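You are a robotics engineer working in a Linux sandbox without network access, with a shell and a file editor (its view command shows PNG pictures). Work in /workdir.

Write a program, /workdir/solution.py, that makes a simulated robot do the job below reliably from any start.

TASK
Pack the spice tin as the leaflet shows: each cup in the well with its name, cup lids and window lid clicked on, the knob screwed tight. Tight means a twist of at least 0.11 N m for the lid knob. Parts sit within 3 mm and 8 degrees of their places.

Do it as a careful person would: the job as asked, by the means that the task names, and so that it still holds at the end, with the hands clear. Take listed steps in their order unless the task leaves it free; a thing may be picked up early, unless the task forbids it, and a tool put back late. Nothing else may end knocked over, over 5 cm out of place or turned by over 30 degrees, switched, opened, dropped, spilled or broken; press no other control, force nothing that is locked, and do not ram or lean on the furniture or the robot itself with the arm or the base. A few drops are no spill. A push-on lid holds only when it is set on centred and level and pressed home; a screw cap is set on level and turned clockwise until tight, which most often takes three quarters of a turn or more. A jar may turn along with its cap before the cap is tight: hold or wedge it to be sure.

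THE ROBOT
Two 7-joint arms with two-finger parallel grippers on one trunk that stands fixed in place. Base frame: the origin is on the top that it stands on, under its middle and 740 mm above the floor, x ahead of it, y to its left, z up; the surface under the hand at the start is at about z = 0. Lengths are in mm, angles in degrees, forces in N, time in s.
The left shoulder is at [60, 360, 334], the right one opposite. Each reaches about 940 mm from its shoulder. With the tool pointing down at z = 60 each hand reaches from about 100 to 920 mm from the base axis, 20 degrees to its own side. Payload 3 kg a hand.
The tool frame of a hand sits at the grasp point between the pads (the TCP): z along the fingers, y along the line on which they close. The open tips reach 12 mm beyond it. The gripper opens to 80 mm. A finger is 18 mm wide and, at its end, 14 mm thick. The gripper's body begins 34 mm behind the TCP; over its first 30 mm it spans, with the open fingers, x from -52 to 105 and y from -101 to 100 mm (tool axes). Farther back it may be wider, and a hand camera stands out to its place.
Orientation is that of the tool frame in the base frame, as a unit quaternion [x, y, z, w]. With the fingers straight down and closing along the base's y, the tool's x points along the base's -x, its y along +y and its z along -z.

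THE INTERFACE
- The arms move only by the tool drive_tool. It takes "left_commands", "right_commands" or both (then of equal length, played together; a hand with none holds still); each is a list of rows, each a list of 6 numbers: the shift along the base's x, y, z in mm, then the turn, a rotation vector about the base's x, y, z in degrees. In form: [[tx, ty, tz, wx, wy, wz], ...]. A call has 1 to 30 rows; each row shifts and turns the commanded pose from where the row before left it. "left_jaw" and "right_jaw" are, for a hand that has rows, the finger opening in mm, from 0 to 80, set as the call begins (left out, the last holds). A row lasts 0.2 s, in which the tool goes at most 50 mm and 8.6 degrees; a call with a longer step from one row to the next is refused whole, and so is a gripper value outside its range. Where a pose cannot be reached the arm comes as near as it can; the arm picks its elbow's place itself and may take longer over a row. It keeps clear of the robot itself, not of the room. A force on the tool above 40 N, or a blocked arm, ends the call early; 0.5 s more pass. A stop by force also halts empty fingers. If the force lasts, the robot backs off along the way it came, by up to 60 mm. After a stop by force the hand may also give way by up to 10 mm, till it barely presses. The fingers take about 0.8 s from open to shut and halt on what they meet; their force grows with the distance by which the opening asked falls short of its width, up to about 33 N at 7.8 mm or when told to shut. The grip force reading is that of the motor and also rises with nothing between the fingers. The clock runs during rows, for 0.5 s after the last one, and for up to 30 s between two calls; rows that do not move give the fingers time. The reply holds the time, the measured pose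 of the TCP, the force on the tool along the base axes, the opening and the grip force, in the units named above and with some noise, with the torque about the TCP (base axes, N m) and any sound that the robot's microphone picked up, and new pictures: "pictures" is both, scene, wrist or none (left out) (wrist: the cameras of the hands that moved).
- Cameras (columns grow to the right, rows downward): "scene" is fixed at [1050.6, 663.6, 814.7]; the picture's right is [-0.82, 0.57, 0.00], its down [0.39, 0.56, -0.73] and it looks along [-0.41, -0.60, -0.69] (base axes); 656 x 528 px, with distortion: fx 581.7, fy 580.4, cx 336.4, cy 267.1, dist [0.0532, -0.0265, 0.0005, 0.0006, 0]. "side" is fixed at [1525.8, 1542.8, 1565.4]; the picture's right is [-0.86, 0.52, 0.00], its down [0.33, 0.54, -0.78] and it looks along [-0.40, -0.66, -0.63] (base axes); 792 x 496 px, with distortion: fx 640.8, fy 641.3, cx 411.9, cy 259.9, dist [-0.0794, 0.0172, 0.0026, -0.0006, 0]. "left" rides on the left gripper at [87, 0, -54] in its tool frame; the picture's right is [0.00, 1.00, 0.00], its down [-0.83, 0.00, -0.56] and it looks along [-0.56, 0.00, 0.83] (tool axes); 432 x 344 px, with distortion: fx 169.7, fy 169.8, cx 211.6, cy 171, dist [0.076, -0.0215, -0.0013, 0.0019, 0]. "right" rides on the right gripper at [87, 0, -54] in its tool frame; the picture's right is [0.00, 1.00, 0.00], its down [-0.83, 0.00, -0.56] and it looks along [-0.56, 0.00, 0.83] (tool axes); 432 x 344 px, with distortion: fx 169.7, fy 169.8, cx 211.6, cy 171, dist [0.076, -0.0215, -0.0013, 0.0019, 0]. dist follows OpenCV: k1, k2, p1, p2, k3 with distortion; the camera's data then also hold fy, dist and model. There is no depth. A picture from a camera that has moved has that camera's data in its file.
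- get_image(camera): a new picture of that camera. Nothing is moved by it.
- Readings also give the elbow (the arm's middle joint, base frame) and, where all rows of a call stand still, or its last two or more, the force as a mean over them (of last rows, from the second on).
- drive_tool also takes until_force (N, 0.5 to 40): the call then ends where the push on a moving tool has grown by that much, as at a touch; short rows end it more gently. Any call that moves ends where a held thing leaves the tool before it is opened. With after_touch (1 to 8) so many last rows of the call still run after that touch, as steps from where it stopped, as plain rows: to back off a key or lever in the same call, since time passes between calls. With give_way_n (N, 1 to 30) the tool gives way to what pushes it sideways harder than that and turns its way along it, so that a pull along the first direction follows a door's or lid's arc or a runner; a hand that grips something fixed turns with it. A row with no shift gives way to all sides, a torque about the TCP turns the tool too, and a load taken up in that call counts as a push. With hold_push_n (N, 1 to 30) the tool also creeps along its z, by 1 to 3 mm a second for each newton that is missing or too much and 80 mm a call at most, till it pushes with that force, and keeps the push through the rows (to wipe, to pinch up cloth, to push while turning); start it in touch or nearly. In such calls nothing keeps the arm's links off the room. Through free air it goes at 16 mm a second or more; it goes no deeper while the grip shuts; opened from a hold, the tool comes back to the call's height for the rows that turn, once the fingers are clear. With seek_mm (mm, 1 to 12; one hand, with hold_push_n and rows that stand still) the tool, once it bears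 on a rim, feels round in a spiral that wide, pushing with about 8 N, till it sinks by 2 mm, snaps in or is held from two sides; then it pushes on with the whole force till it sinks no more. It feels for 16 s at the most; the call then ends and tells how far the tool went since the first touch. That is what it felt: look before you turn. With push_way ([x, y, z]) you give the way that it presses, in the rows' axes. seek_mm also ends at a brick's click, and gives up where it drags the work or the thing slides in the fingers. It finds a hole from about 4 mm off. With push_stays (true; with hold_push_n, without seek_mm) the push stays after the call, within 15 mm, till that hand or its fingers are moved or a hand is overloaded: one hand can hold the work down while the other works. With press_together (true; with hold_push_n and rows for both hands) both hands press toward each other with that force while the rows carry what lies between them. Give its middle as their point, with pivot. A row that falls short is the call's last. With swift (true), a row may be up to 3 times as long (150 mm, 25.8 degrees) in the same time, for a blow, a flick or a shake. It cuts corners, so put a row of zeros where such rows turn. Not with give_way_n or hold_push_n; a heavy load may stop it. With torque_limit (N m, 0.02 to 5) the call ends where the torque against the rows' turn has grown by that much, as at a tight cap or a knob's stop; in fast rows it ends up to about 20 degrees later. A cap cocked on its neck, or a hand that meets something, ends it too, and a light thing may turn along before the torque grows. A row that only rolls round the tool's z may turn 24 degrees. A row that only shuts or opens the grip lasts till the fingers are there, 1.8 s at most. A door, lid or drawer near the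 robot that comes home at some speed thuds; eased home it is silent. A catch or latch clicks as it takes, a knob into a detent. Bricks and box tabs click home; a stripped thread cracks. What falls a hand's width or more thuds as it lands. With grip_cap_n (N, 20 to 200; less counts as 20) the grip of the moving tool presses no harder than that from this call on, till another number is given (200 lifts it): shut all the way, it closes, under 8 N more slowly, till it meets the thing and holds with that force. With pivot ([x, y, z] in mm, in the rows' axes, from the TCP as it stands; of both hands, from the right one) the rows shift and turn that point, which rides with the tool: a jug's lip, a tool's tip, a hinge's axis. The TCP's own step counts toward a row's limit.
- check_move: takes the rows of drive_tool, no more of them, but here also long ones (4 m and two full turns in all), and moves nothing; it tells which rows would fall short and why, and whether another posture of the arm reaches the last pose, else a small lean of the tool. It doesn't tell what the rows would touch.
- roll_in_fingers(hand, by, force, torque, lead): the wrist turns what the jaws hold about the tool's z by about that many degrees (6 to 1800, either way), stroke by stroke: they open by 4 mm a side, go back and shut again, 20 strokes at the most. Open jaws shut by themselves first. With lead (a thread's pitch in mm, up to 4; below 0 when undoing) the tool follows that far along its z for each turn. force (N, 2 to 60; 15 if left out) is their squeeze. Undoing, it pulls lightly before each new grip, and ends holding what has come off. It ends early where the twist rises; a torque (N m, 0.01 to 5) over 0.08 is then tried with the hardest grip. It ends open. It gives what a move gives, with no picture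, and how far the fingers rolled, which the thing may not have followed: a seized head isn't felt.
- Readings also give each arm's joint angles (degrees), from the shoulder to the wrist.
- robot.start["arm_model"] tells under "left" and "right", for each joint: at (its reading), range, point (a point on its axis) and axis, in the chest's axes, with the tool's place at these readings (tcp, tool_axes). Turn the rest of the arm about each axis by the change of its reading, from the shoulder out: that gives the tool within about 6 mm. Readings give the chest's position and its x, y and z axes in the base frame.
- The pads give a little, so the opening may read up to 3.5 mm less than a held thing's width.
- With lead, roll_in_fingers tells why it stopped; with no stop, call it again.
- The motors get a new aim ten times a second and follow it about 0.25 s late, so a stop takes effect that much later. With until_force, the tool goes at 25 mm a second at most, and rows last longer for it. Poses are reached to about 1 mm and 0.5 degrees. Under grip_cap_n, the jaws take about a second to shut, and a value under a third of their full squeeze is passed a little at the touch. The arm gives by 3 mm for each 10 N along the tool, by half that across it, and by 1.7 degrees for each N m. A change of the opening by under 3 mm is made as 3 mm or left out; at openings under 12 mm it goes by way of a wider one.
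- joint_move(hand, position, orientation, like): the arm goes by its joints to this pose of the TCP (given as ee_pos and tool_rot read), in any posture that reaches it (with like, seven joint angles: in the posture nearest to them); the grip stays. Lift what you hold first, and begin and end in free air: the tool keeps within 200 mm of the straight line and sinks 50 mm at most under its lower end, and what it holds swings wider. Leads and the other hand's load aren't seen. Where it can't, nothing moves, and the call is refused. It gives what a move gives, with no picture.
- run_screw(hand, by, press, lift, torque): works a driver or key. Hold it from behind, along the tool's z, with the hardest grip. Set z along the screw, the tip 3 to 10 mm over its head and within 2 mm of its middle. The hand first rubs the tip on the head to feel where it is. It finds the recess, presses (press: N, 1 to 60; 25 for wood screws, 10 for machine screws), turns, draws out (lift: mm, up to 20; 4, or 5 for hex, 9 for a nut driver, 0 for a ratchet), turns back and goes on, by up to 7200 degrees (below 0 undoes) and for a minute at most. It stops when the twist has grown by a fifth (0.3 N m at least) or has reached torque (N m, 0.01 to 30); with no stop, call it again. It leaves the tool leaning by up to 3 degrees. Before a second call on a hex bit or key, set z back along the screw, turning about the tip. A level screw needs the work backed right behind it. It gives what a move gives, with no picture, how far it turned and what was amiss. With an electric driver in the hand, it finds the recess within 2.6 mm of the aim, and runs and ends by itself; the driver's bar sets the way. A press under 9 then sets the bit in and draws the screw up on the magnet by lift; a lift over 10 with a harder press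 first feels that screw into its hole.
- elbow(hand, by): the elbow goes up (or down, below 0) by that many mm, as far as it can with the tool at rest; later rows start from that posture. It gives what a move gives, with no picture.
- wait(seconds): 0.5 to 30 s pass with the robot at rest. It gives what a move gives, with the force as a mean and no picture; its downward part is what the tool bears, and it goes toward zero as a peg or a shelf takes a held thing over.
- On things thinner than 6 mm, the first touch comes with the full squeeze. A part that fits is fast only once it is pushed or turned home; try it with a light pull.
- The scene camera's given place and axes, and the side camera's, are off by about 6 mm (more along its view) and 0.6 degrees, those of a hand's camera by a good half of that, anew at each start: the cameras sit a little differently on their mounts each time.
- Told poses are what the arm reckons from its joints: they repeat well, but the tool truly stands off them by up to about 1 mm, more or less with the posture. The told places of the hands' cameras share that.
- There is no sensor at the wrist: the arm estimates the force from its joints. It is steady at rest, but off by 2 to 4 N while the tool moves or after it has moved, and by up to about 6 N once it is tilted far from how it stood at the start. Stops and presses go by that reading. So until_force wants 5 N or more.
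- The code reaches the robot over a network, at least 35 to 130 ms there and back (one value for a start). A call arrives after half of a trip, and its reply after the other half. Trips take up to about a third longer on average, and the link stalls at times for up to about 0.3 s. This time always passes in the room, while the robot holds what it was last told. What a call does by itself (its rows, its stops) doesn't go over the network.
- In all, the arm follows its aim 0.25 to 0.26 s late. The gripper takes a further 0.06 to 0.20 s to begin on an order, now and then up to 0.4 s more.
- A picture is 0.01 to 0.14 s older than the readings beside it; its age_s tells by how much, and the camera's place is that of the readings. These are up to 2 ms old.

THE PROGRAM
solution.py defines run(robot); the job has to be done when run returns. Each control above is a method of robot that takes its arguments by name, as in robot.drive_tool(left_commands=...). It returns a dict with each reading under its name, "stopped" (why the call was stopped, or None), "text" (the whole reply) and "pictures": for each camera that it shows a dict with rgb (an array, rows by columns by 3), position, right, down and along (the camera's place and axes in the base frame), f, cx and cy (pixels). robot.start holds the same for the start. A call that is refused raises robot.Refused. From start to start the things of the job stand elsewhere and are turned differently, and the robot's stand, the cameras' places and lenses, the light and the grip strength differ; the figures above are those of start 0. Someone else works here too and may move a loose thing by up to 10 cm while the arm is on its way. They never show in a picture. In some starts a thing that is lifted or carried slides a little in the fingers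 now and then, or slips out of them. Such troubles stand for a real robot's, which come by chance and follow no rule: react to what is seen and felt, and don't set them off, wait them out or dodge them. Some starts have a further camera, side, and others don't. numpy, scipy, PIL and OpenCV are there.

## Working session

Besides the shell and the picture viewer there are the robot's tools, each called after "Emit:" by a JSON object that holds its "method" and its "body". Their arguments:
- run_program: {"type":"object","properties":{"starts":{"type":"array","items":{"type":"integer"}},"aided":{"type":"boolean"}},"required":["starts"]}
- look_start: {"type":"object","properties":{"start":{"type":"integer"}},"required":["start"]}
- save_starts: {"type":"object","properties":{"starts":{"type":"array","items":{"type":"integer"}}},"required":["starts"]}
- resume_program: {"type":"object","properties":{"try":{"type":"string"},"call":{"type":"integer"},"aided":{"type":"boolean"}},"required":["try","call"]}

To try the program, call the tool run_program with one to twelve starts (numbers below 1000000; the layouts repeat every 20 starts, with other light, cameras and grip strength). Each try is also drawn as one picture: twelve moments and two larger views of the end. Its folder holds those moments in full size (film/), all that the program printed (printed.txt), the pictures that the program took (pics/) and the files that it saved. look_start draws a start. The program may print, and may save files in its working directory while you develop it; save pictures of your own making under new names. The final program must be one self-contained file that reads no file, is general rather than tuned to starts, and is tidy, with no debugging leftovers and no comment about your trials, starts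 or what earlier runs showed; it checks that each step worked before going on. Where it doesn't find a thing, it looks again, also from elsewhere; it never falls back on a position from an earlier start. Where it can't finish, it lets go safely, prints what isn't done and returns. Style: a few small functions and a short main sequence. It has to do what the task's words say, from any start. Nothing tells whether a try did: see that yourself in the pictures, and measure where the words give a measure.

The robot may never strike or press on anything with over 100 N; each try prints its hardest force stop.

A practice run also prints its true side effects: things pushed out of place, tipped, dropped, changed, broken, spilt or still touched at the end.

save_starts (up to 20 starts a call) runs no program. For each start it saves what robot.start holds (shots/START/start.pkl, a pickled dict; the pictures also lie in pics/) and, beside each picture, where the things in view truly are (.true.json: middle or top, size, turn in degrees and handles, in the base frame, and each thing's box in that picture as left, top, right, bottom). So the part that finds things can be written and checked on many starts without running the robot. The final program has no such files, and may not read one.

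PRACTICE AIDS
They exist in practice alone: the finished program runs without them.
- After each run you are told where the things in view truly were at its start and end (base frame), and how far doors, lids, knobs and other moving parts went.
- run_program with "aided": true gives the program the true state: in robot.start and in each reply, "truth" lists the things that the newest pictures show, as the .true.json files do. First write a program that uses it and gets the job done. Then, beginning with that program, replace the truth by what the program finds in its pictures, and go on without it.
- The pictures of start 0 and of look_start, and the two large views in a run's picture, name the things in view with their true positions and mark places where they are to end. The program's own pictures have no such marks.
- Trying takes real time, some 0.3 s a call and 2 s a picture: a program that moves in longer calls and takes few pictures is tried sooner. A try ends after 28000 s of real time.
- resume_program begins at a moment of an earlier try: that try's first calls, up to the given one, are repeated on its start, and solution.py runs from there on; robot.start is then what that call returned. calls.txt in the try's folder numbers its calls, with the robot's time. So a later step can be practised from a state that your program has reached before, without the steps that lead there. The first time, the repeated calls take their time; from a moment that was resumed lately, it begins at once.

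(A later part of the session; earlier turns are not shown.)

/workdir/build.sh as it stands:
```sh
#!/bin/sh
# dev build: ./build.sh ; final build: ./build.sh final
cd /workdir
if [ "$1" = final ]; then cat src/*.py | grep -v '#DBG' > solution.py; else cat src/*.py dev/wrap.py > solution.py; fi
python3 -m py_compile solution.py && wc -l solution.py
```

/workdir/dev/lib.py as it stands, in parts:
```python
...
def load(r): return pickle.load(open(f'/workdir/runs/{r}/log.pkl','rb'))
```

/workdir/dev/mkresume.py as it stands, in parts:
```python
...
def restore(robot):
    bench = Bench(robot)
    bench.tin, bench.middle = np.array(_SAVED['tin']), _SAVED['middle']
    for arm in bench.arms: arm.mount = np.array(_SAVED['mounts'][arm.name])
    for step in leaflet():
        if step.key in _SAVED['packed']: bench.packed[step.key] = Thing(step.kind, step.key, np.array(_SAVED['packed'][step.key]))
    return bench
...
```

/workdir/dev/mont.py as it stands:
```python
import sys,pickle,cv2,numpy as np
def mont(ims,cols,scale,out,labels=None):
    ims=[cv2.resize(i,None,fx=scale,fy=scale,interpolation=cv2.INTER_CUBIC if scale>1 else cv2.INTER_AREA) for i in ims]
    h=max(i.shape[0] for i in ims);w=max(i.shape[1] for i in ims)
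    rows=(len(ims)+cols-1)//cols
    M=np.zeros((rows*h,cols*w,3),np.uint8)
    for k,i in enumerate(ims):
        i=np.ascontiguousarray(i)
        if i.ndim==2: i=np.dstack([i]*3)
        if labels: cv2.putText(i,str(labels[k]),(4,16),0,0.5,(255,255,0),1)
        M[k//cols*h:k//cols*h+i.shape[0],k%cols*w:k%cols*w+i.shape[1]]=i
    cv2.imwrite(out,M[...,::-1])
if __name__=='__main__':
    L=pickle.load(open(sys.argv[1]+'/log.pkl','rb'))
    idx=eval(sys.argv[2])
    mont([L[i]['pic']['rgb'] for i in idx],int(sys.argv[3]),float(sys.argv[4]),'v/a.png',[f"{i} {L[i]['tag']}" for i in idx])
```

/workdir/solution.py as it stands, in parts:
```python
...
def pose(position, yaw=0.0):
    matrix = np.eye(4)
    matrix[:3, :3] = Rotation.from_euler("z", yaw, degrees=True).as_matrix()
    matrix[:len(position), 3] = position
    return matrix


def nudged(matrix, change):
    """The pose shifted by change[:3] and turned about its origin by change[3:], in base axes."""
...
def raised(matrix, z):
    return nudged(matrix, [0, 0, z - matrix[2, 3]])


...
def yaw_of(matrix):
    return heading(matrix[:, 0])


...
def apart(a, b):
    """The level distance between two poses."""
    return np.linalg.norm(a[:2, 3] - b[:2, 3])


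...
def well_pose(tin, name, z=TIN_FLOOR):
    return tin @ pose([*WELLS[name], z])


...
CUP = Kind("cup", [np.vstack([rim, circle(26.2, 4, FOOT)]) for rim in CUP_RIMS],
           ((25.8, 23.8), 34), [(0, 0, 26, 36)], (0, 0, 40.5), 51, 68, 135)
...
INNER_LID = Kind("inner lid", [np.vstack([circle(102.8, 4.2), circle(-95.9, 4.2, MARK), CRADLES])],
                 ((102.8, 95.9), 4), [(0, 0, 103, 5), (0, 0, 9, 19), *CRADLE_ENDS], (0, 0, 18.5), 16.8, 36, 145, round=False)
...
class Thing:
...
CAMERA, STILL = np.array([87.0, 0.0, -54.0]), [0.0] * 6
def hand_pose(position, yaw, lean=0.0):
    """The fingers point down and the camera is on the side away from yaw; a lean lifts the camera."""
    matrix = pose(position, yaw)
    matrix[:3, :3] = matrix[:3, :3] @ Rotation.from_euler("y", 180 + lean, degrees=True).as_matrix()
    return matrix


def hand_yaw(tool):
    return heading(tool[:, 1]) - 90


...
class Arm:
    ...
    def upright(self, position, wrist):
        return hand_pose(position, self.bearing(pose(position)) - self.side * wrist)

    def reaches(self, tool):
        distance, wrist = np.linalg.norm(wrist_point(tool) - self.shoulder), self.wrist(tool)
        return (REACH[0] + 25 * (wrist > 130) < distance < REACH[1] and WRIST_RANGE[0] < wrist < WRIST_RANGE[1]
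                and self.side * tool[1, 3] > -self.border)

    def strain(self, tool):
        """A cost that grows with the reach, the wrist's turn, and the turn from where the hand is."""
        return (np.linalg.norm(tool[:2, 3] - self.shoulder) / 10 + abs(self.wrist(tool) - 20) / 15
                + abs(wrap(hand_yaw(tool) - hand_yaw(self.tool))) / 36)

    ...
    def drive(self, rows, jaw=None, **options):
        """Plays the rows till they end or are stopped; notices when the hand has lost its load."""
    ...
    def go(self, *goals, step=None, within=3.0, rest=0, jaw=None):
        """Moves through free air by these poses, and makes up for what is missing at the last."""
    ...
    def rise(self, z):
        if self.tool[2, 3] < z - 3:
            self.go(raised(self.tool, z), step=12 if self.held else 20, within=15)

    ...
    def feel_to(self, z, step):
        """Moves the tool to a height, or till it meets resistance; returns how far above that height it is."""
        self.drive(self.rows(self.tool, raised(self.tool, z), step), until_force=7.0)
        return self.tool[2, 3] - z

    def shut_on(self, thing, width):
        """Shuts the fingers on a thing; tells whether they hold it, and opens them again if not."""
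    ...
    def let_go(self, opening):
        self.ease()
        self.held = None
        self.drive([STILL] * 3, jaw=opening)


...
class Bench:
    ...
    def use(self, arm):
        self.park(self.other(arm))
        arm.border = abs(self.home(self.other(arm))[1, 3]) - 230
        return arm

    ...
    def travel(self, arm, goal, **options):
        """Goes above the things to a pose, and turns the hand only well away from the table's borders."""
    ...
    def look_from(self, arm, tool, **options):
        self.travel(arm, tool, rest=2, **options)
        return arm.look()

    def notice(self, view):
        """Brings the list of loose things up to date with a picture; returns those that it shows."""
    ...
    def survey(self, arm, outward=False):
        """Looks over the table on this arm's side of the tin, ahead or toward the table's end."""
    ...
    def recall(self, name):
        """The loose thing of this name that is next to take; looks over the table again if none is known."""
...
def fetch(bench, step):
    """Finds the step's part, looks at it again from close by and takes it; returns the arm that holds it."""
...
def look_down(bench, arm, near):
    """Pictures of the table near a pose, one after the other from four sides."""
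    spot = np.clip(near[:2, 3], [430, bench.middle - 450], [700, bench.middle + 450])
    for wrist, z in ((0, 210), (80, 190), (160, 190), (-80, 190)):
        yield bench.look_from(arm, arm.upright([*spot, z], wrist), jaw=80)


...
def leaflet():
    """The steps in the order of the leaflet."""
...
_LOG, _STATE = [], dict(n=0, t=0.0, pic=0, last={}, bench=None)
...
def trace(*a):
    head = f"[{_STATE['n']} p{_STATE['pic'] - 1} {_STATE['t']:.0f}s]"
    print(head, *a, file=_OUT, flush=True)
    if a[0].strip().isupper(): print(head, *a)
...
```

```bash
cd /workdir && cat dev/wrap.py dev/lib.py dev/ed.py dev/crop.py dev/inject.py dev/mkresume.py dev/knobtest.py; ls dev runs; ls runs/040_start50 runs/040_start46
```

```text
# ======== development wrapper
import pickle as _pk, time as _tm, traceback as _tb
np.set_printoptions(suppress=True, linewidth=200, precision=1, legacy='1.25')
_LOG, _STATE = [], dict(n=0, t=0.0, pic=0, last={}, bench=None)
_OUT = open('trace.txt', 'w')
def trace(*a):
    head = f"[{_STATE['n']} p{_STATE['pic'] - 1} {_STATE['t']:.0f}s]"
    print(head, *a, file=_OUT, flush=True)
    if a[0].strip().isupper(): print(head, *a)
def report(thing):
    tr = _LOG[-1]['truth'] or []
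    same = [t for t in tr if (t['name'] == thing.name + ' cup' if thing.kind is CUP else t['name'].endswith(thing.kind.name) or (thing.kind is KNOB and 'knob' in t['name']))]
    same.sort(key=lambda t: np.hypot(*(t['centre'][:2] - thing.pose[:2, 3])))
    trace('FELL', [(t['name'], t['centre'], t['tilt'], t['foot_top_z']) for t in same[:1]], 'tin', _STATE['bench'].tin[:2, 3])
class _Proxy:
    def __init__(s, r): s.r = r; s.start = r.start; s.Refused = r.Refused; _STATE['last'].update(r.start)
    def __getattr__(s, name):
        def call(**kw):
            rep = getattr(s.r, name)(**kw); _STATE['n'] += 1
            _STATE['last'].update({k: v for k, v in rep.items() if k != 'pictures'}); _STATE['t'] = _STATE['last']['time']
            if name == 'get_image':
                cam = kw['camera']; b = _STATE['bench']; arm = b and getattr(b, cam, None)
                _LOG.append(dict(cam=cam, n=_STATE['n'], pic=rep['pictures'][cam], truth=rep.get('truth'), state={k: v for k, v in _STATE['last'].items() if k not in ('pictures', 'arm_model', 'truth', 'text')},
                                 mount=arm and arm.mount.copy(), held=arm and arm.held and arm.held.kind.name, grip=arm and arm.grip, tin=b and b.tin, packed=b and {k: v.pose for k, v in b.packed.items()}, tag=''))
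                _STATE['pic'] += 1
            elif rep.get('stopped') and not any(k in rep['stopped'] for k in ('as much as was asked', 'left the tool', 'rose to the torque')): trace('STOP', rep['stopped'][:150], rep.get('stops so far'))
            if rep.get('heard') and rep['heard'] not in ('snap', 'thud'): trace('HEARD', rep['heard'])
            return rep
        return call
_run, _init = run, Bench.__init__
def _init2(self, robot): _init(self, robot); _STATE['bench'] = self
Bench.__init__ = _init2
def run(robot):
    try: _run(_Proxy(robot))
    except Exception: _tb.print_exc(); raise
    finally: _pk.dump(_LOG, open('log.pkl', 'wb')); trace('END', len(_STATE['bench'].packed), _STATE['last'].get('stops so far') or '')
import pickle,sys,glob,time,types
sys.path.insert(0,'/workdir/dev')
import numpy as np, cv2
from mont import mont
np.set_printoptions(suppress=True,linewidth=170,precision=2)
S=types.ModuleType('S'); sys.modules['S']=S
exec(compile(''.join(open(f).read() for f in sorted(glob.glob('/workdir/src/*.py'))),'main','exec'),S.__dict__)
def toolpose(st,h):
    T=np.eye(4); T[:3,:3]=S.Rotation.from_quat(st[h+'_tool_rot']).as_matrix(); T[:3,3]=st[h+'_ee_pos']; return T
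def view(l,mount=np.zeros(6)):
    return S.View(l['pic'],toolpose(l['state'],l['cam']),l['state'][l['cam']+'_opening'],mount)
def draw(v,items,scale=3,crop=None,mask=False):
    im=v.rgb.copy()
    if mask: im[v.free==0]*=0.6
    im=cv2.resize(np.clip(im*1.2,0,255).astype(np.uint8),None,fx=scale,fy=scale,interpolation=cv2.INTER_CUBIC)
    U=[]
    for o,T in items:
        o,P,N=S.in_sight(v,o,T)
        for u in (v.project(P)+0.5)*scale-0.5: cv2.circle(im,(int(round(u[0])),int(round(u[1]))),0 if scale<3 else 1,(0,255,0),-1); U.append(u)
    if crop:
        c=((np.max(U,0)+np.min(U,0))/2).astype(int); im=cv2.getRectSubPix(im,(crop,crop),tuple(map(float,c)))
    return im
S.trace=lambda *a:None
def load(r): return pickle.load(open(f'/workdir/runs/{r}/log.pkl','rb'))
A,B,C,D,E,F=['/workdir/src/'+n for n in 'a_vision.py b_tin.py c_parts.py d_arm.py e_bench.py f_steps.py'.split()]
def sub(path, old, new, count=1):
    s=open(path).read()
    assert s.count(old)>=1, (path, old)
    if count==1: assert s.count(old)==1, (path, old, s.count(old))
    open(path,'w').write(s.replace(old,new))
def between(path, start, end, new):
    s=open(path).read(); a=s.index(start); b=s.index(end,a+1) if end else len(s)
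    open(path,'w').write(s[:a]+new+s[b:])
# crop.py run size scale i,x,y,z ...
from lib import *
L=load(sys.argv[1]); size=int(sys.argv[2]); sc=float(sys.argv[3]); ims=[]
for a in sys.argv[4:]:
    i,x,y,z=map(float,a.split(',')); j=int(i)
    v=view(L[j],L[j]['mount']); c=v.project(np.array([x,y,z]))
    ims.append(cv2.resize(cv2.getRectSubPix(np.clip(v.rgb*1.2,0,255).astype(np.uint8),(size,size),tuple(map(float,c))),None,fx=sc,fy=sc,interpolation=cv2.INTER_CUBIC))
n=min(len(ims),4)
while len(ims)%n: ims.append(0*ims[0])
cv2.imwrite('/workdir/dev/m1.png',cv2.cvtColor(np.vstack([np.hstack(ims[i:i+n]) for i in range(0,len(ims),n)]),cv2.COLOR_RGB2BGR))

# ======== injected drops (development only)
_DROPS = {'chilli': (7, 0, 22), 'salt': (0, 3, 40), 'turmeric lid': (0, 0, None), 'chilli lid': (15, 10, None), 'cumin lid': (-25, 10, None), 'mustard lid': (20, -20, 40),
          'inner lid': (9, 4, None), 'first scoop': (0, 0, None), 'second scoop': (5, 14, None), 'window lid': (7, 0, None), 'knob': (20, 0, 10)}
_set_in = set_in
def set_in(arm, step, tool):
    if step.key in _DROPS:
        dx, dy, dz = _DROPS.pop(step.key)
        arm.go(nudged(raised(tool, arm.tool[2, 3] if dz is None else tool[2, 3] + dz), [dx, dy, 0]))
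        trace('INJECT', step.key, arm.tool[:3, 3])
        arm.drive([STILL] * 3, jaw=arm.opening + 12) if False else None
        thing, arm.held = arm.held, None
        thing.pose = arm.tool @ arm.grip
        arm.drive([STILL] * 3, jaw=arm.opening + 8)
        raise Astray(arm, thing)
    return _set_in(arm, step, tool)
# usage: mkresume.py run picindex > snippet   (state of the bench at that picture)
from lib import *
L=load(sys.argv[1]); i=int(sys.argv[2])
mounts={l['cam']:l['mount'].tolist() for l in L[:i+1]}
print('_SAVED =',repr(dict(mounts=mounts,tin=L[i]['tin'].tolist(),middle=float(L[1]['tin'][1,3]),packed={k:v.tolist() for k,v in L[i]['packed'].items()})))
print('''
def restore(robot):
    bench = Bench(robot)
    bench.tin, bench.middle = np.array(_SAVED['tin']), _SAVED['middle']
    for arm in bench.arms: arm.mount = np.array(_SAVED['mounts'][arm.name])
    for step in leaflet():
        if step.key in _SAVED['packed']: bench.packed[step.key] = Thing(step.kind, step.key, np.array(_SAVED['packed'][step.key]))
    return bench
''')

_MODES = [(500, -560, 50, 40, 100), (740, -100, -30, 30, 0), (400, -350, 0, 70, 0), (400, -350, 40, 40, 0), (None, np.array([0, 0]), 0, 140, 30)]
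def _run(robot):
    bench = restore(robot); step = leaflet()[-1]
    for arm in bench.arms[::-1]: bench.survey(arm)
    for x, y, lean, z, wrist in _MODES:
        try:
            arm = fetch(bench, step)
            if x is None: x, y = bench.tin[:2, 3] + y
            tool = hand_pose([x, y, z], hand_yaw(arm.upright([x, y, 0], wrist)), lean)
            bench.travel(arm, tool); arm.go(tool, step=10)
            thing, arm.held = arm.held, None
            thing.pose = arm.tool @ arm.grip
            arm.drive([STILL] * 3, jaw=50)
            trace('INJECT', x, y, lean, z)
        except Astray as e: arm, thing = e.arm, e.thing
        for _ in range(3):
            try:
                recover(bench, step, arm, thing); trace('RECOVERED'); break
            except Astray as e: arm, thing = e.arm, e.thing
            except Trouble as t: trace('TROUBLE', t); return
    trace("KNOBSTATE", "knob" in bench.packed); pack(bench, step); clear_away(bench)
dev:
ba0.py
ba1.py
base.py
cam.py
crop.py
ed.py
geo.py
hold.py
inject.py
k.py
knobtest.py
leantest.py
lib.py
m1.png
m2.png
mkresume.py
mont.py
probe.py
src_ctx5_b
state44.py
t.py
wrap.py

runs:
002_start0
003_start0
004_start0
005_start0
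006_start0
007_start0
008_start0
009_start0
010_start0
011_start0
012_start0
013_start20
013_start21
013_start22
013_start23
013_start24
013_start25
013_start26
013_start27
013_start28
013_start29
014_start22
015_start30
016_start31
016_start32
017_start32
018_start31
018_start32
018_start33
019_start32
019_start33
020_start31
021_start31
022_start34
022_start35
022_start36
022_start37
022_start38
022_start39
023_start36
024_start34
025_start40
025_start41
025_start42
025_start43
025_start44
025_start45
026_start45
027_start43
028_start45
029_start45
030_start44
031_start44
032_start44
033_start44
034_start44
035_start44
036_start44
037_start44
038_start44
039_start44
040_start46
040_start47
040_start48
040_start49
040_start50
040_start51
040_start52
040_start53
runs/040_start46:
calls.txt
film
film.png
log.pkl
pics
printed.txt
solution.py
trace.txt

runs/040_start50:
calls.txt
film
film.png
log.pkl
pics
printed.txt
solution.py
trace.txt
```

```bash
cd /workdir && tail -25 runs/040_start46/trace.txt | cut -c1-260; python3 dev/crop.py 040_start46 110 3.2 43,701,-183,20 44,701,-183,20 45,701,-183,20 46,701,-183,20 47,701,-183,20 48,701,-183,20 49,701,-183,20 42,701,-183,20; python3 - <<'E'
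import sys; sys.path.insert(0,'dev')
from lib import *
L=load('040_start46')
for i in range(38,len(L)):
    for t in L[i]['truth'] or []:
        if t['name']=='salt cup': print(i,{k:v for k,v in t.items() if k not in('box',)})
E
```

```text
[134 p37 222s]   second [-0.4 -0.4] 0.0 0.84
[136 p37 225s]   take cumin [702.3 -99.   40.5] short -0.3 [702.1 -98.9  40.2]
[137 p37 226s]   width 50.6
[142 p38 238s]   hold [-1.  -0.1 -0.1] tilt 1.6 0.85
[142 p38 238s]   track [505.4 -83.4] 85.5 0.83 first 0.83 0.0
[145 p38 244s]   entry [ 0.1  0.3 12.1]
[146 p38 245s]   set [ 446.  -111.9   44.3] gap -0.1 [ 445.8 -111.5   49.4] -0.8 
[152 p40 253s]   inspect cumin [-1.  -0.1  0. ] rise 1.1 turn 0.0 0.99
[154 p41 257s]  fetch salt right yaw 20 plain True [ 698.1 -175.3] [(array([ 698.6, -175.2]), 0.89)]
[157 p42 261s]   second [-0.5 -0.1] 0.0 0.77
[162 p42 266s]   take salt [ 698.1 -175.3   40.5] short 0.0 [ 698.3 -175.6   40.5]
[163 p42 268s]   width 51.0
[164 p42 270s] SLIP salt [ 698.5 -175.3   86.2] 
[167 p43 273s] FELL [('salt cup', [701.0, -183.0, 31.0], 65, [-8.0, 69.0])] tin [505.4 -83.4]
[169 p44 277s] FELL [('salt cup', [701.0, -183.0, 31.0], 65, [-8.0, 69.0])] tin [505.4 -83.4]
[171 p45 282s] FELL [('salt cup', [701.0, -183.0, 31.0], 65, [-8.0, 69.0])] tin [505.4 -83.4]
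[174 p46 290s] FELL [('salt cup', [701.0, -183.0, 31.0], 65, [-8.0, 69.0])] tin [505.4 -83.4]
[181 p49 300s] FELL [('salt cup', [701.0, -183.0, 31.0], 65, [-8.0, 69.0])] tin [505.4 -83.4]
[181 p49 300s]   track [505.9 -81.4] 84.4 0.19 first 0.19 0.0
[181 p49 300s] FOUND [ 713.5 -193.4    7.9] tilt 27 0.46
[183 p50 324s] FELL [('salt cup', [701.0, -183.0, 31.0], 65, [-8.0, 69.0])] tin [505.4 -83.4]
[185 p51 329s] FELL [('salt cup', [701.0, -183.0, 31.0], 65, [-8.0, 69.0])] tin [505.4 -83.4]
[187 p52 333s] FELL [('salt cup', [701.0, -183.0, 31.0], 65, [-8.0, 69.0])] tin [505.4 -83.4]
[190 p53 342s] FELL [('salt cup', [701.0, -183.0, 31.0], 65, [-8.0, 69.0])] tin [505.4 -83.4]
[191 p53 346s] END 4 
38 {'name': 'salt cup', 'centre': [698.0, -175.0, 18.0], 'size': [52.0, 52.0, 36.0], 'yaw': 90.0, 'tilt': 0, 'foot_top_z': [0.0, 36.0]}
39 {'name': 'salt cup', 'centre': [698.0, -175.0, 18.0], 'size': [52.0, 52.0, 36.0], 'yaw': 90.0, 'tilt': 0, 'foot_top_z': [0.0, 36.0]}
40 {'name': 'salt cup', 'centre': [698.0, -175.0, 18.0], 'size': [52.0, 52.0, 36.0], 'yaw': 90.0, 'tilt': 0, 'foot_top_z': [0.0, 36.0]}
41 {'name': 'salt cup', 'centre': [698.0, -175.0, 18.0], 'size': [52.0, 52.0, 36.0], 'yaw': 90.0, 'tilt': 0, 'foot_top_z': [0.0, 36.0]}
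42 {'name': 'salt cup', 'centre': [698.0, -175.0, 18.0], 'size': [52.0, 52.0, 36.0], 'yaw': 90.0, 'tilt': 0, 'foot_top_z': [0.0, 36.0]}
43 {'name': 'salt cup', 'centre': [701.0, -183.0, 31.0], 'size': [52.0, 52.0, 36.0], 'yaw': 70.0, 'tilt': 65, 'foot_top_z': [-8.0, 69.0]}
44 {'name': 'salt cup', 'centre': [701.0, -183.0, 31.0], 'size': [52.0, 52.0, 36.0], 'yaw': 70.0, 'tilt': 65, 'foot_top_z': [-8.0, 69.0]}
45 {'name': 'salt cup', 'centre': [701.0, -183.0, 31.0], 'size': [52.0, 52.0, 36.0], 'yaw': 70.0, 'tilt': 65, 'foot_top_z': [-8.0, 69.0]}
46 {'name': 'salt cup', 'centre': [701.0, -183.0, 31.0], 'size': [52.0, 52.0, 36.0], 'yaw': 70.0, 'tilt': 65, 'foot_top_z': [-8.0, 69.0]}
47 {'name': 'salt cup', 'centre': [701.0, -183.0, 31.0], 'size': [52.0, 52.0, 36.0], 'yaw': 70.0, 'tilt': 65, 'foot_top_z': [-8.0, 69.0]}
48 {'name': 'salt cup', 'centre': [701.0, -183.0, 31.0], 'size': [52.0, 52.0, 36.0], 'yaw': 70.0, 'tilt': 65, 'foot_top_z': [-8.0, 69.0]}
49 {'name': 'salt cup', 'centre': [701.0, -183.0, 31.0], 'size': [52.0, 52.0, 36.0], 'yaw': 70.0, 'tilt': 65, 'foot_top_z': [-8.0, 69.0]}
50 {'name': 'salt cup', 'centre': [701.0, -183.0, 31.0], 'size': [52.0, 52.0, 36.0], 'yaw': 70.0, 'tilt': 65, 'foot_top_z': [-8.0, 69.0]}
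51 {'name': 'salt cup', 'centre': [701.0, -183.0, 31.0], 'size': [52.0, 52.0, 36.0], 'yaw': 70.0, 'tilt': 65, 'foot_top_z': [-8.0, 69.0]}
52 {'name': 'salt cup', 'centre': [701.0, -183.0, 31.0], 'size': [52.0, 52.0, 36.0], 'yaw': 70.0, 'tilt': 65, 'foot_top_z': [-8.0, 69.0]}
53 {'name': 'salt cup', 'centre': [701.0, -183.0, 31.0], 'size': [52.0, 52.0, 36.0], 'yaw': 70.0, 'tilt': 65, 'foot_top_z': [-8.0, 69.0]}
```

View /workdir/dev/m1.png

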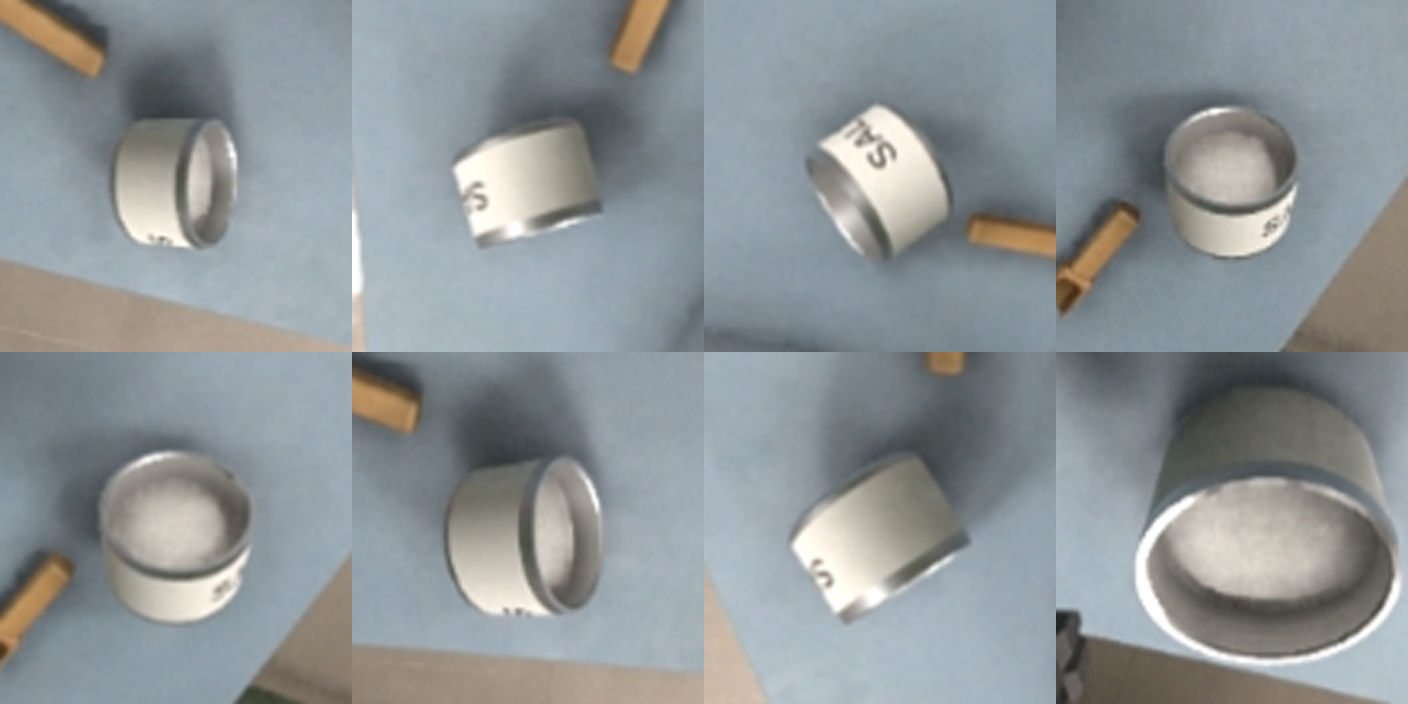

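```bash
cd /workdir && for r in runs/01[5-9]* runs/02* runs/040*; do [ -f $r/trace.txt ] && grep -A1 -h "SLIP" $r/trace.txt | grep -v '^--' | cut -c1-170 | sed "s|^|$(basename $r) |"; done; ls dev/src_ctx5_b
```

```text
018_start32 [177 p46 262s]   SLIP the cup slipped out of the fingers [ 616.2 -332.7  134.6]
018_start32 [187 p51 275s] survey [('cup lid', array([720.,  79.]), 0.9), ('cup lid', array([673., 363.]), 0.89), ('cup lid', array([427., 436.]), 0.89), ('cup lid', array([695., 252
018_start32 [625 p123 937s]   SLIP the scoop slipped out of the fingers [ 676.4 -254.9   90.4]
018_start32 [629 p124 944s]  fetch first scoop left yaw -35 plain True [697.6  36.7] [(array([694.9,  39.9]), 0.8)]
019_start32 [465 p73 676s] SLIP inner lid [ 519.2 -335.   102.9] 
019_start32 [468 p74 678s] FELL [('inner lid', [519.0, -335.0, 10.0], 0, [0.0, 19.0])] tin [501.5 -96.2]
019_start33 [107 p30 184s] SLIP mint [ 640.5 -328.8   85.4] 
019_start33 [110 p31 190s] FELL [('mint cup', [636.0, -316.0, 18.0], 0, [0.0, 36.0])] tin [499.2 -88.2]
019_start33 [252 p53 404s] SLIP cup lid [639.9  -8.3  68.2] 
019_start33 [255 p54 407s] FELL [('cup lid', [656.0, -3.0, 10.0], 0, [0.0, 20.0])] tin [499.1 -88.1]
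022_start34 [160 p42 263s] SLIP salt [702.5 -77.8  80.6] 
022_start34 [163 p43 266s] FELL [('salt cup', [701.0, -80.0, 18.0], 0, [0.0, 36.0])] tin [491.6   2.5]
022_start34 [175 p45 281s] SLIP salt [700.7 -79.5  85.1] 
022_start34 [178 p46 284s] FELL [('salt cup', [706.0, -83.0, 18.0], 0, [0.0, 36.0])] tin [491.6   2.5]
022_start35 [425 p84 661s] SLIP cup lid [477.9 306.6  68. ] snap
022_start35 [428 p85 666s] FELL [('cup lid', [647.0, 456.0, 10.0], 0, [0.0, 20.0])] tin [503.7 -99.7]
022_start38 [64 p23 115s] SLIP turmeric [513.7 -96.3  96.6] 
022_start38 [72 p26 126s] FELL [('turmeric cup', [514.0, -96.0, 22.0], 0, [4.0, 40.0])] tin [512.9 -96.5]
022_start38 [136 p38 239s] SLIP cumin [672.9 -98.7  85.1] 
022_start38 [139 p39 241s] FELL [('cumin cup', [698.0, -126.0, 18.0], 0, [0.0, 36.0])] tin [513.2 -96.9]
022_start38 [264 p61 426s] SLIP cup lid [646.8   2.2  67.9] 
022_start38 [267 p62 429s] FELL [('cup lid', [684.0, 6.0, 10.0], 0, [0.0, 20.0])] tin [512.9 -96.8]
025_start40 [130 p37 208s] SLIP mint [ 722.3 -272.2   84.9] 
025_start40 [133 p38 211s] FELL [('mint cup', [704.0, -289.0, 18.0], 0, [0.0, 36.0])] tin [520.6 -90.6]
025_start40 [616 p106 920s] SLIP knob [ 627.9 -415.9   66.4] 
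025_start40 [619 p107 924s] FELL [] tin [521.  -89.3]
025_start42 [189 p47 302s] SLIP mustard [ 504.9 -539.8   85.2] 
025_start42 [192 p48 304s] FELL [('mustard cup', [506.0, -541.0, 18.0], 0, [0.0, 36.0])] tin [460.8 -77.9]
025_start43 [544 p100 829s] SLIP scoop [ 663.5 -127.    60.4] 
025_start43 [547 p101 832s] FELL [('spice scoop', [681.0, -117.0, 7.0], 0, [0.0, 13.0])] tin [490.9 -40.1]
025_start43 [651 p119 997s] SLIP scoop [699.   98.9  60.4] snap
025_start43 [654 p120 1003s] FELL [('spice scoop', [718.0, 91.0, 7.0], 0, [0.0, 13.0])] tin [490.9 -40.3]
025_start44 [61 p22 112s] SLIP turmeric [487.2 -84.1 136. ] 
025_start44 [68 p25 122s] FELL [('turmeric cup', [493.0, -113.0, 30.0], 0, [12.0, 48.0])] tin [487.1 -84.3]
025_start44 [222 p53 382s] SLIP mustard [ 716.  -190.3   85. ] 
025_start44 [225 p54 386s] FELL [('mustard cup', [713.0, -227.0, 18.0], 0, [0.0, 36.0])] tin [488.3 -84.3]
025_start44 [504 p87 786s] SLIP inner lid [ 519.4 -334.3  107.3] 
025_start44 [507 p88 789s] FELL [('inner lid', [520.0, -335.0, 10.0], 0, [0.0, 19.0])] tin [487.8 -83.9]
025_start45 [229 p52 362s] SLIP rock salt [ 699.6 -376.2   85.3] 
025_start45 [232 p53 364s] FELL [('rock salt cup', [681.0, -379.0, 18.0], 0, [0.0, 36.0])] tin [507.7 -32.9]
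040_start46 [164 p42 270s] SLIP salt [ 698.5 -175.3   86.2] 
040_start46 [167 p43 273s] FELL [('salt cup', [701.0, -183.0, 31.0], 65, [-8.0, 69.0])] tin [505.4 -83.4]
040_start47 [161 p43 262s] SLIP cumin [663.  -52.6 117.1] 
040_start47 [164 p44 264s] FELL [('cumin cup', [677.0, -49.0, 18.0], 0, [0.0, 36.0])] tin [500.2 -80.6]
040_start47 [225 p56 354s] SLIP mustard [ 537.8 -482.7   85.3] 
040_start47 [228 p57 357s] FELL [('mustard cup', [541.0, -482.0, 18.0], 0, [0.0, 36.0])] tin [500.2 -80.9]
040_start47 [297 p69 458s] SLIP cup lid [709.1  50.2  67.9] 
040_start47 [300 p70 461s] FELL [('cup lid', [707.0, 47.0, 10.0], 0, [0.0, 20.0])] tin [499.7 -80.3]
040_start50 [197 p47 305s] SLIP mustard [ 644.7 -275.8   85.6] 
040_start50 [200 p48 308s] FELL [('mustard cup', [670.0, -269.0, 18.0], 0, [0.0, 36.0])] tin [503.5 -87.6]
040_start50 [620 p103 914s] SLIP scoop [ 702.8 -229.4   32.8] 
040_start50 [623 p104 918s] FELL [('spice scoop', [708.0, -211.0, 9.0], 90, [-3.0, 20.0])] tin [504.3 -88.2]
040_start50 [733 p132 1072s] SLIP window lid [518.9 162.8  83.4] 
040_start50 [736 p133 1075s] FELL [] tin [504.  -87.5]
a_vision.py
b_tin.py
c_parts.py
d_arm.py
e_bench.py
f_steps.py
```

```bash
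cd /workdir && python3 dev/crop.py 040_start50 110 3.2 104,708,-211,9 105,708,-211,9 106,708,-211,9 107,708,-211,9; cp dev/m1.png dev/m2.png; python3 dev/crop.py 040_start47 110 3.2 67,707,47,9 68,707,47,9 70,707,47,9 71,707,47,9; python3 - <<'E'
import cv2,numpy as np
cv2.imwrite('/workdir/dev/m1.png',np.vstack([cv2.imread('/workdir/dev/m2.png'),cv2.imread('/workdir/dev/m1.png')]))
E
sed -n 1,30p runs/040_start46/trace.txt | cut -c1-220; sed -n 45,60p runs/040_start46/calls.txt | cut -c1-150
```

```text
[14 p5 23s] calibrated [-4.  -4.  -2.8 -0.5 -0.   0. ] 0.8960977903149977 5
[25 p10 47s] survey [('cup lid', array([463., 351.]), 0.93), ('cup lid', array([573., 410.]), 0.93), ('cup lid', array([723.,  84.]), 0.88), ('cup lid', array([675., 167.]), 0.86), ('window lid', array([519., 160.]), 0.8
[36 p15 67s] calibrated [-2.   1.1  3.1 -0.5  0.1  0. ] 0.9119466920514041 5
[47 p20 92s] survey [('cup lid', array([463., 351.]), 0.93), ('cup lid', array([573., 410.]), 0.93), ('cup lid', array([714.,  -9.]), 0.89), ('cup lid', array([723.,  84.]), 0.88), ('cumin', array([704., -99.]), 0.88), (
[49 p21 96s]  fetch turmeric right yaw 20 plain True [ 691.3 -381.9] [(array([ 688. , -380.3]), 0.93)]
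[52 p22 100s]   second [-0.8 -0.4] 0.0 0.79
[57 p22 105s]   take turmeric [ 687.2 -380.7   40.5] short 0.5 [ 687.  -380.6   41. ]
[58 p22 107s]   width 51.0
[63 p23 115s]   hold [ 0.1 -0.   1.4] tilt 0.2 0.85
[63 p23 115s]   track [505.4 -83.4] 85.7 0.74 first 0.74 0.0
[69 p23 123s]   entry [ 0.2 -0.9 12.1]
[70 p23 125s]   set [505.  -83.5  43.6] gap 0.4 [505.3 -83.8  49.9] 0.3 
[76 p25 132s]   inspect turmeric [ 1.2 -0.2  1. ] rise 1.8 turn 0.0 1.0
[78 p26 137s]  fetch chilli right yaw 0 plain True [ 684.7 -597.7] [(array([ 682.3, -596. ]), 0.91)]
[81 p27 141s]   second [-0.6 -0.4] 0.0 0.73
[86 p27 146s]   take chilli [ 681.7 -596.4   40.5] short -0.2 [ 682.8 -595.7   40.3]
[87 p27 148s]   width 50.9
[92 p28 159s]   hold [0.1 0.  0.2] tilt 0.5 0.82
[92 p28 159s]   track [505.  -83.4] 85.6 0.91 first 0.9 0.0
[96 p28 165s]   entry [ 0.  -0.2 12.2]
[97 p28 167s]   set [510.2 -16.5  44.1] gap -0.4 [510.4 -16.3  49.1] -0.2 
[103 p30 174s]   inspect chilli [0.2 0.  0.9] rise 2.0 turn 0.0 0.99
[105 p31 178s]  fetch mint right yaw 20 plain True [ 733.8 -280.7] [(array([ 732.5, -281.9]), 0.93)]
[108 p32 182s]   second [-0.8 -0.6] 0.0 0.81
[110 p32 185s]   take mint [ 731.7 -282.4   40.5] short 0.1 [ 731.8 -282.6   40.6]
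[111 p32 186s]   width 51.0
[116 p33 198s]   hold [-0.8 -0.1  1.1] tilt 0.2 0.85
[116 p33 198s]   track [505.5 -83.2] 85.6 0.83 first 0.83 0.0
[122 p33 206s]   entry [ 0.5 -0.5 12. ]
[123 p33 207s]   set [450.2 -45.5  43.5] gap -0.4 [450.5 -46.2  49.1] 0.3 
45 88.2 s get_image
46 91.7 s drive_tool
47 91.8 s get_image
48 95.9 s drive_tool
49 96.0 s get_image
50 98.0 s drive_tool
51 100.2 s drive_tool
52 100.2 s get_image
53 101.0 s drive_tool
54 101.8 s drive_tool
55 102.6 s drive_tool
56 103.4 s drive_tool
57 105.0 s drive_tool
58 106.7 s drive_tool
59 108.0 s drive_tool
60 110.6 s drive_tool
```

View /workdir/dev/m1.png

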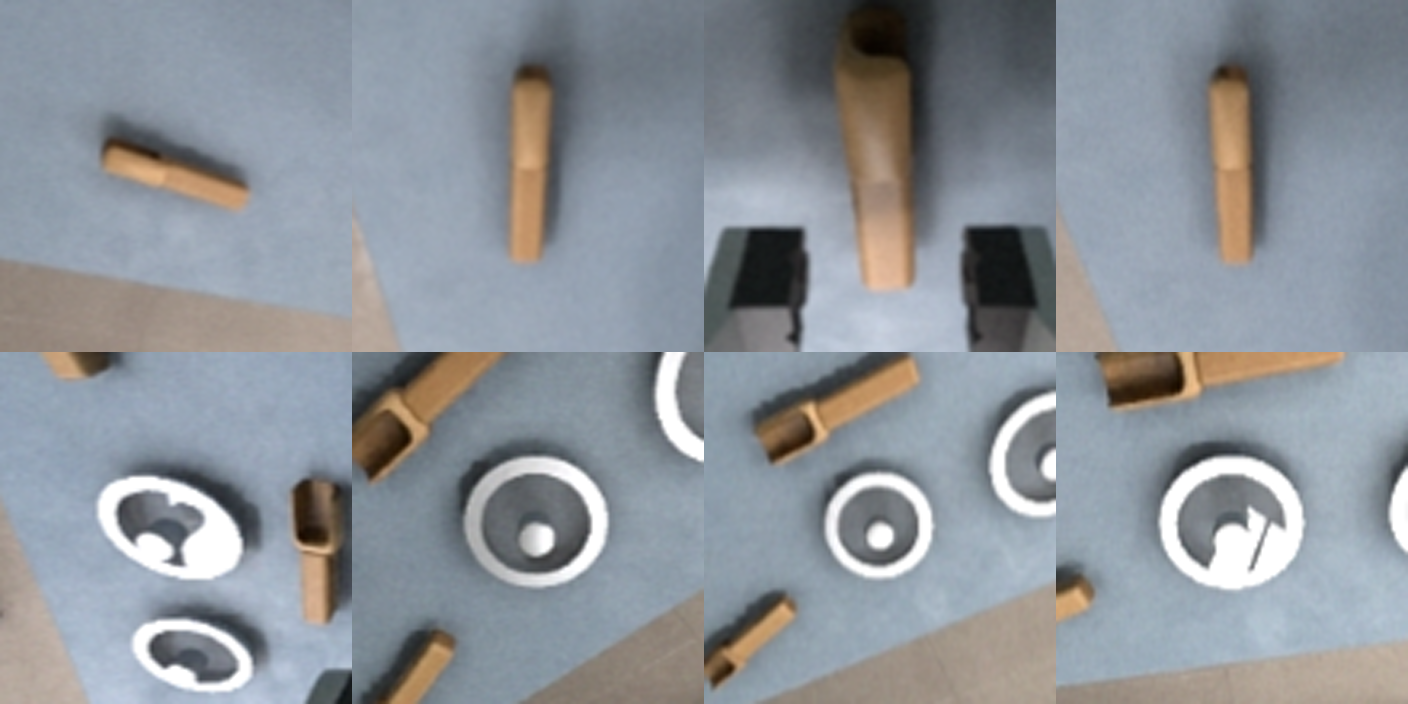

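```bash
cd /workdir && python3 dev/mkresume.py 040_start46 21 > dev/state46.py && cat > dev/tipdata.py <<'E'

def _truth(thing, where):
    tr = _LOG[-1]['truth'] or []
    same = [t for t in tr if (t['name'] == thing.name + ' cup' if thing.kind is CUP else t['name'].endswith(thing.kind.name))]
    same.sort(key=lambda t: np.hypot(*(t['centre'][:2] - where[:2])))
    return same[0] if same else None

def _record(bench, arm, thing, tag):
    arm.rise(150)
    view = next(look_down(bench, arm, thing.pose))
    t = _truth(thing, thing.pose[:3, 3])
    trace('TIPPED', tag, thing.name, t)
    if t:
        _LOG[-1]['tag'] = (tag, thing.name, t, 'down')
        for z, wrists in ((130, (-70, 0, 70, 140)), (95, (-45, 45, 135))):
            for wrist in wrists:
                tool = arm.upright([*t['centre'][:2], z], wrist)
                if arm.reaches(tool):
                    bench.look_from(arm, tool); _LOG[-1]['tag'] = (tag, thing.name, _truth(thing, np.array(t['centre'])), z)
    return t

def _tip(bench, step, name, first, last, z, spot, wrist, ends=False):
    thing = bench.recall(name)
    if ends:
        tools = [hand_pose([*thing.pose[:2, 3], 17], yaw_of(thing.pose) + turn, first) for turn in (90, 270)]
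        arm, tool = min(((a, t) for a in bench.arms for t in tools if a.reaches(t)), key=lambda c: c[0].strain(c[1]))
        bench.use(arm)
        seen = [o for o in bench.notice(bench.look_from(arm, hand_pose([*thing.pose[:2, 3], 125], hand_yaw(tool)), jaw=80)) if o.name == name and apart(o.pose, thing.pose) < 15][0]
        tool = seen.pose @ np.linalg.inv(thing.pose) @ tool; thing = seen
        arm.go(nudged(tool, [0, 0, 35]), step=14, within=0.6); arm.feel_to(17, step=3.5)
        arm.grip = np.linalg.inv(arm.tool) @ thing.pose
        assert arm.shut_on(thing, 75); bench.things.remove(thing)
    else:
        arm = fetch(bench, step)
    thing = arm.held
    tool = hand_pose([*spot, z], hand_yaw(arm.upright([*spot, 0], wrist)), last)
    arm.rise(110); bench.travel(arm, raised(tool, 140)); arm.go(tool, step=10)
    arm.held = None; thing.pose = arm.tool @ arm.grip
    arm.drive([STILL] * 4, jaw=min(80, arm.opening + 20))
    return arm, thing

def _run(robot):
    bench = restore(robot); steps = {s.key: s for s in leaflet()}
    for arm in bench.arms[::-1]: bench.survey(arm)
    bench.packed['turmeric'] = Thing(CUP, 'x', well_pose(np.eye(4), 'turmeric')); bench.packed['inner lid'] = Thing(INNER_LID, 'x', pose([0, 0, 58]))
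    jobs = [('chilli', 'chilli', 0, 85, 62, (690, -590), 0, 0), ('mint', 'mint', 0, 85, 62, (720, -280), 20, 0), ('mustard', 'mustard', 0, 85, 62, (560, -500), 60, 0),
            ('salt', 'salt', 0, 85, 62, (710, -175), 0, 0), ('first scoop', 'scoop', -30, 50, 18, (690, -30), 0, 1), ('first scoop', 'scoop', 50, -30, 18, (640, -470), 0, 1),
            ('turmeric lid', 'cup lid', 0, 105, 75, (690, 300), 0, 0), ('turmeric lid', 'cup lid', 0, 105, 75, (700, 100), 0, 0),
            ('cumin', 'cumin', 0, 85, 150, tuple(bench.tin[:2, 3]), 30, 0)]
    for key, name, first, last, z, spot, wrist, ends in jobs:
        try:
            arm, thing = _tip(bench, steps[key], name, first, last, z, spot, wrist, ends)
            _record(bench, arm, thing, key)
        except Exception as e:
            trace('ERR', key, repr(e))
            for a in bench.arms:
                if a.held: a.let_go(80)
E
./build.sh && cat dev/state46.py dev/tipdata.py >> solution.py; python3 - <<'E'
import sys; sys.path.insert(0,'dev')
from lib import *
L=load('040_start46'); T={}
for l in L[:21]:
    for t in l['truth'] or []: T[(t['name'],tuple(t['centre'][:2]))]=t['yaw']
for k in sorted(T): print(k,T[k])
E
```

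```text
1609 solution.py
('chilli cup', (682.0, -596.0)) -18.0
('cumin cup', (703.0, -99.0)) 166.0
('cup lid', (573.0, 413.0)) -69.0
('cup lid', (675.0, 170.0)) 88.0
('cup lid', (709.0, 251.0)) 80.0
('cup lid', (714.0, -9.0)) 119.0
('cup lid', (725.0, 85.0)) -50.0
('inner lid', (509.0, -351.0)) 92.0
('mint cup', (732.0, -282.0)) 92.0
('mustard cup', (726.0, -487.0)) -175.0
('rock salt cup', (461.0, -516.0)) -115.0
('salt cup', (698.0, -175.0)) 90.0
('spice scoop', (651.0, 27.0)) 91.0
('spice scoop', (660.0, -261.0)) 75.0
('spice tin', (506.0, -84.0)) 86.0
('turmeric cup', (688.0, -381.0)) 64.0
```

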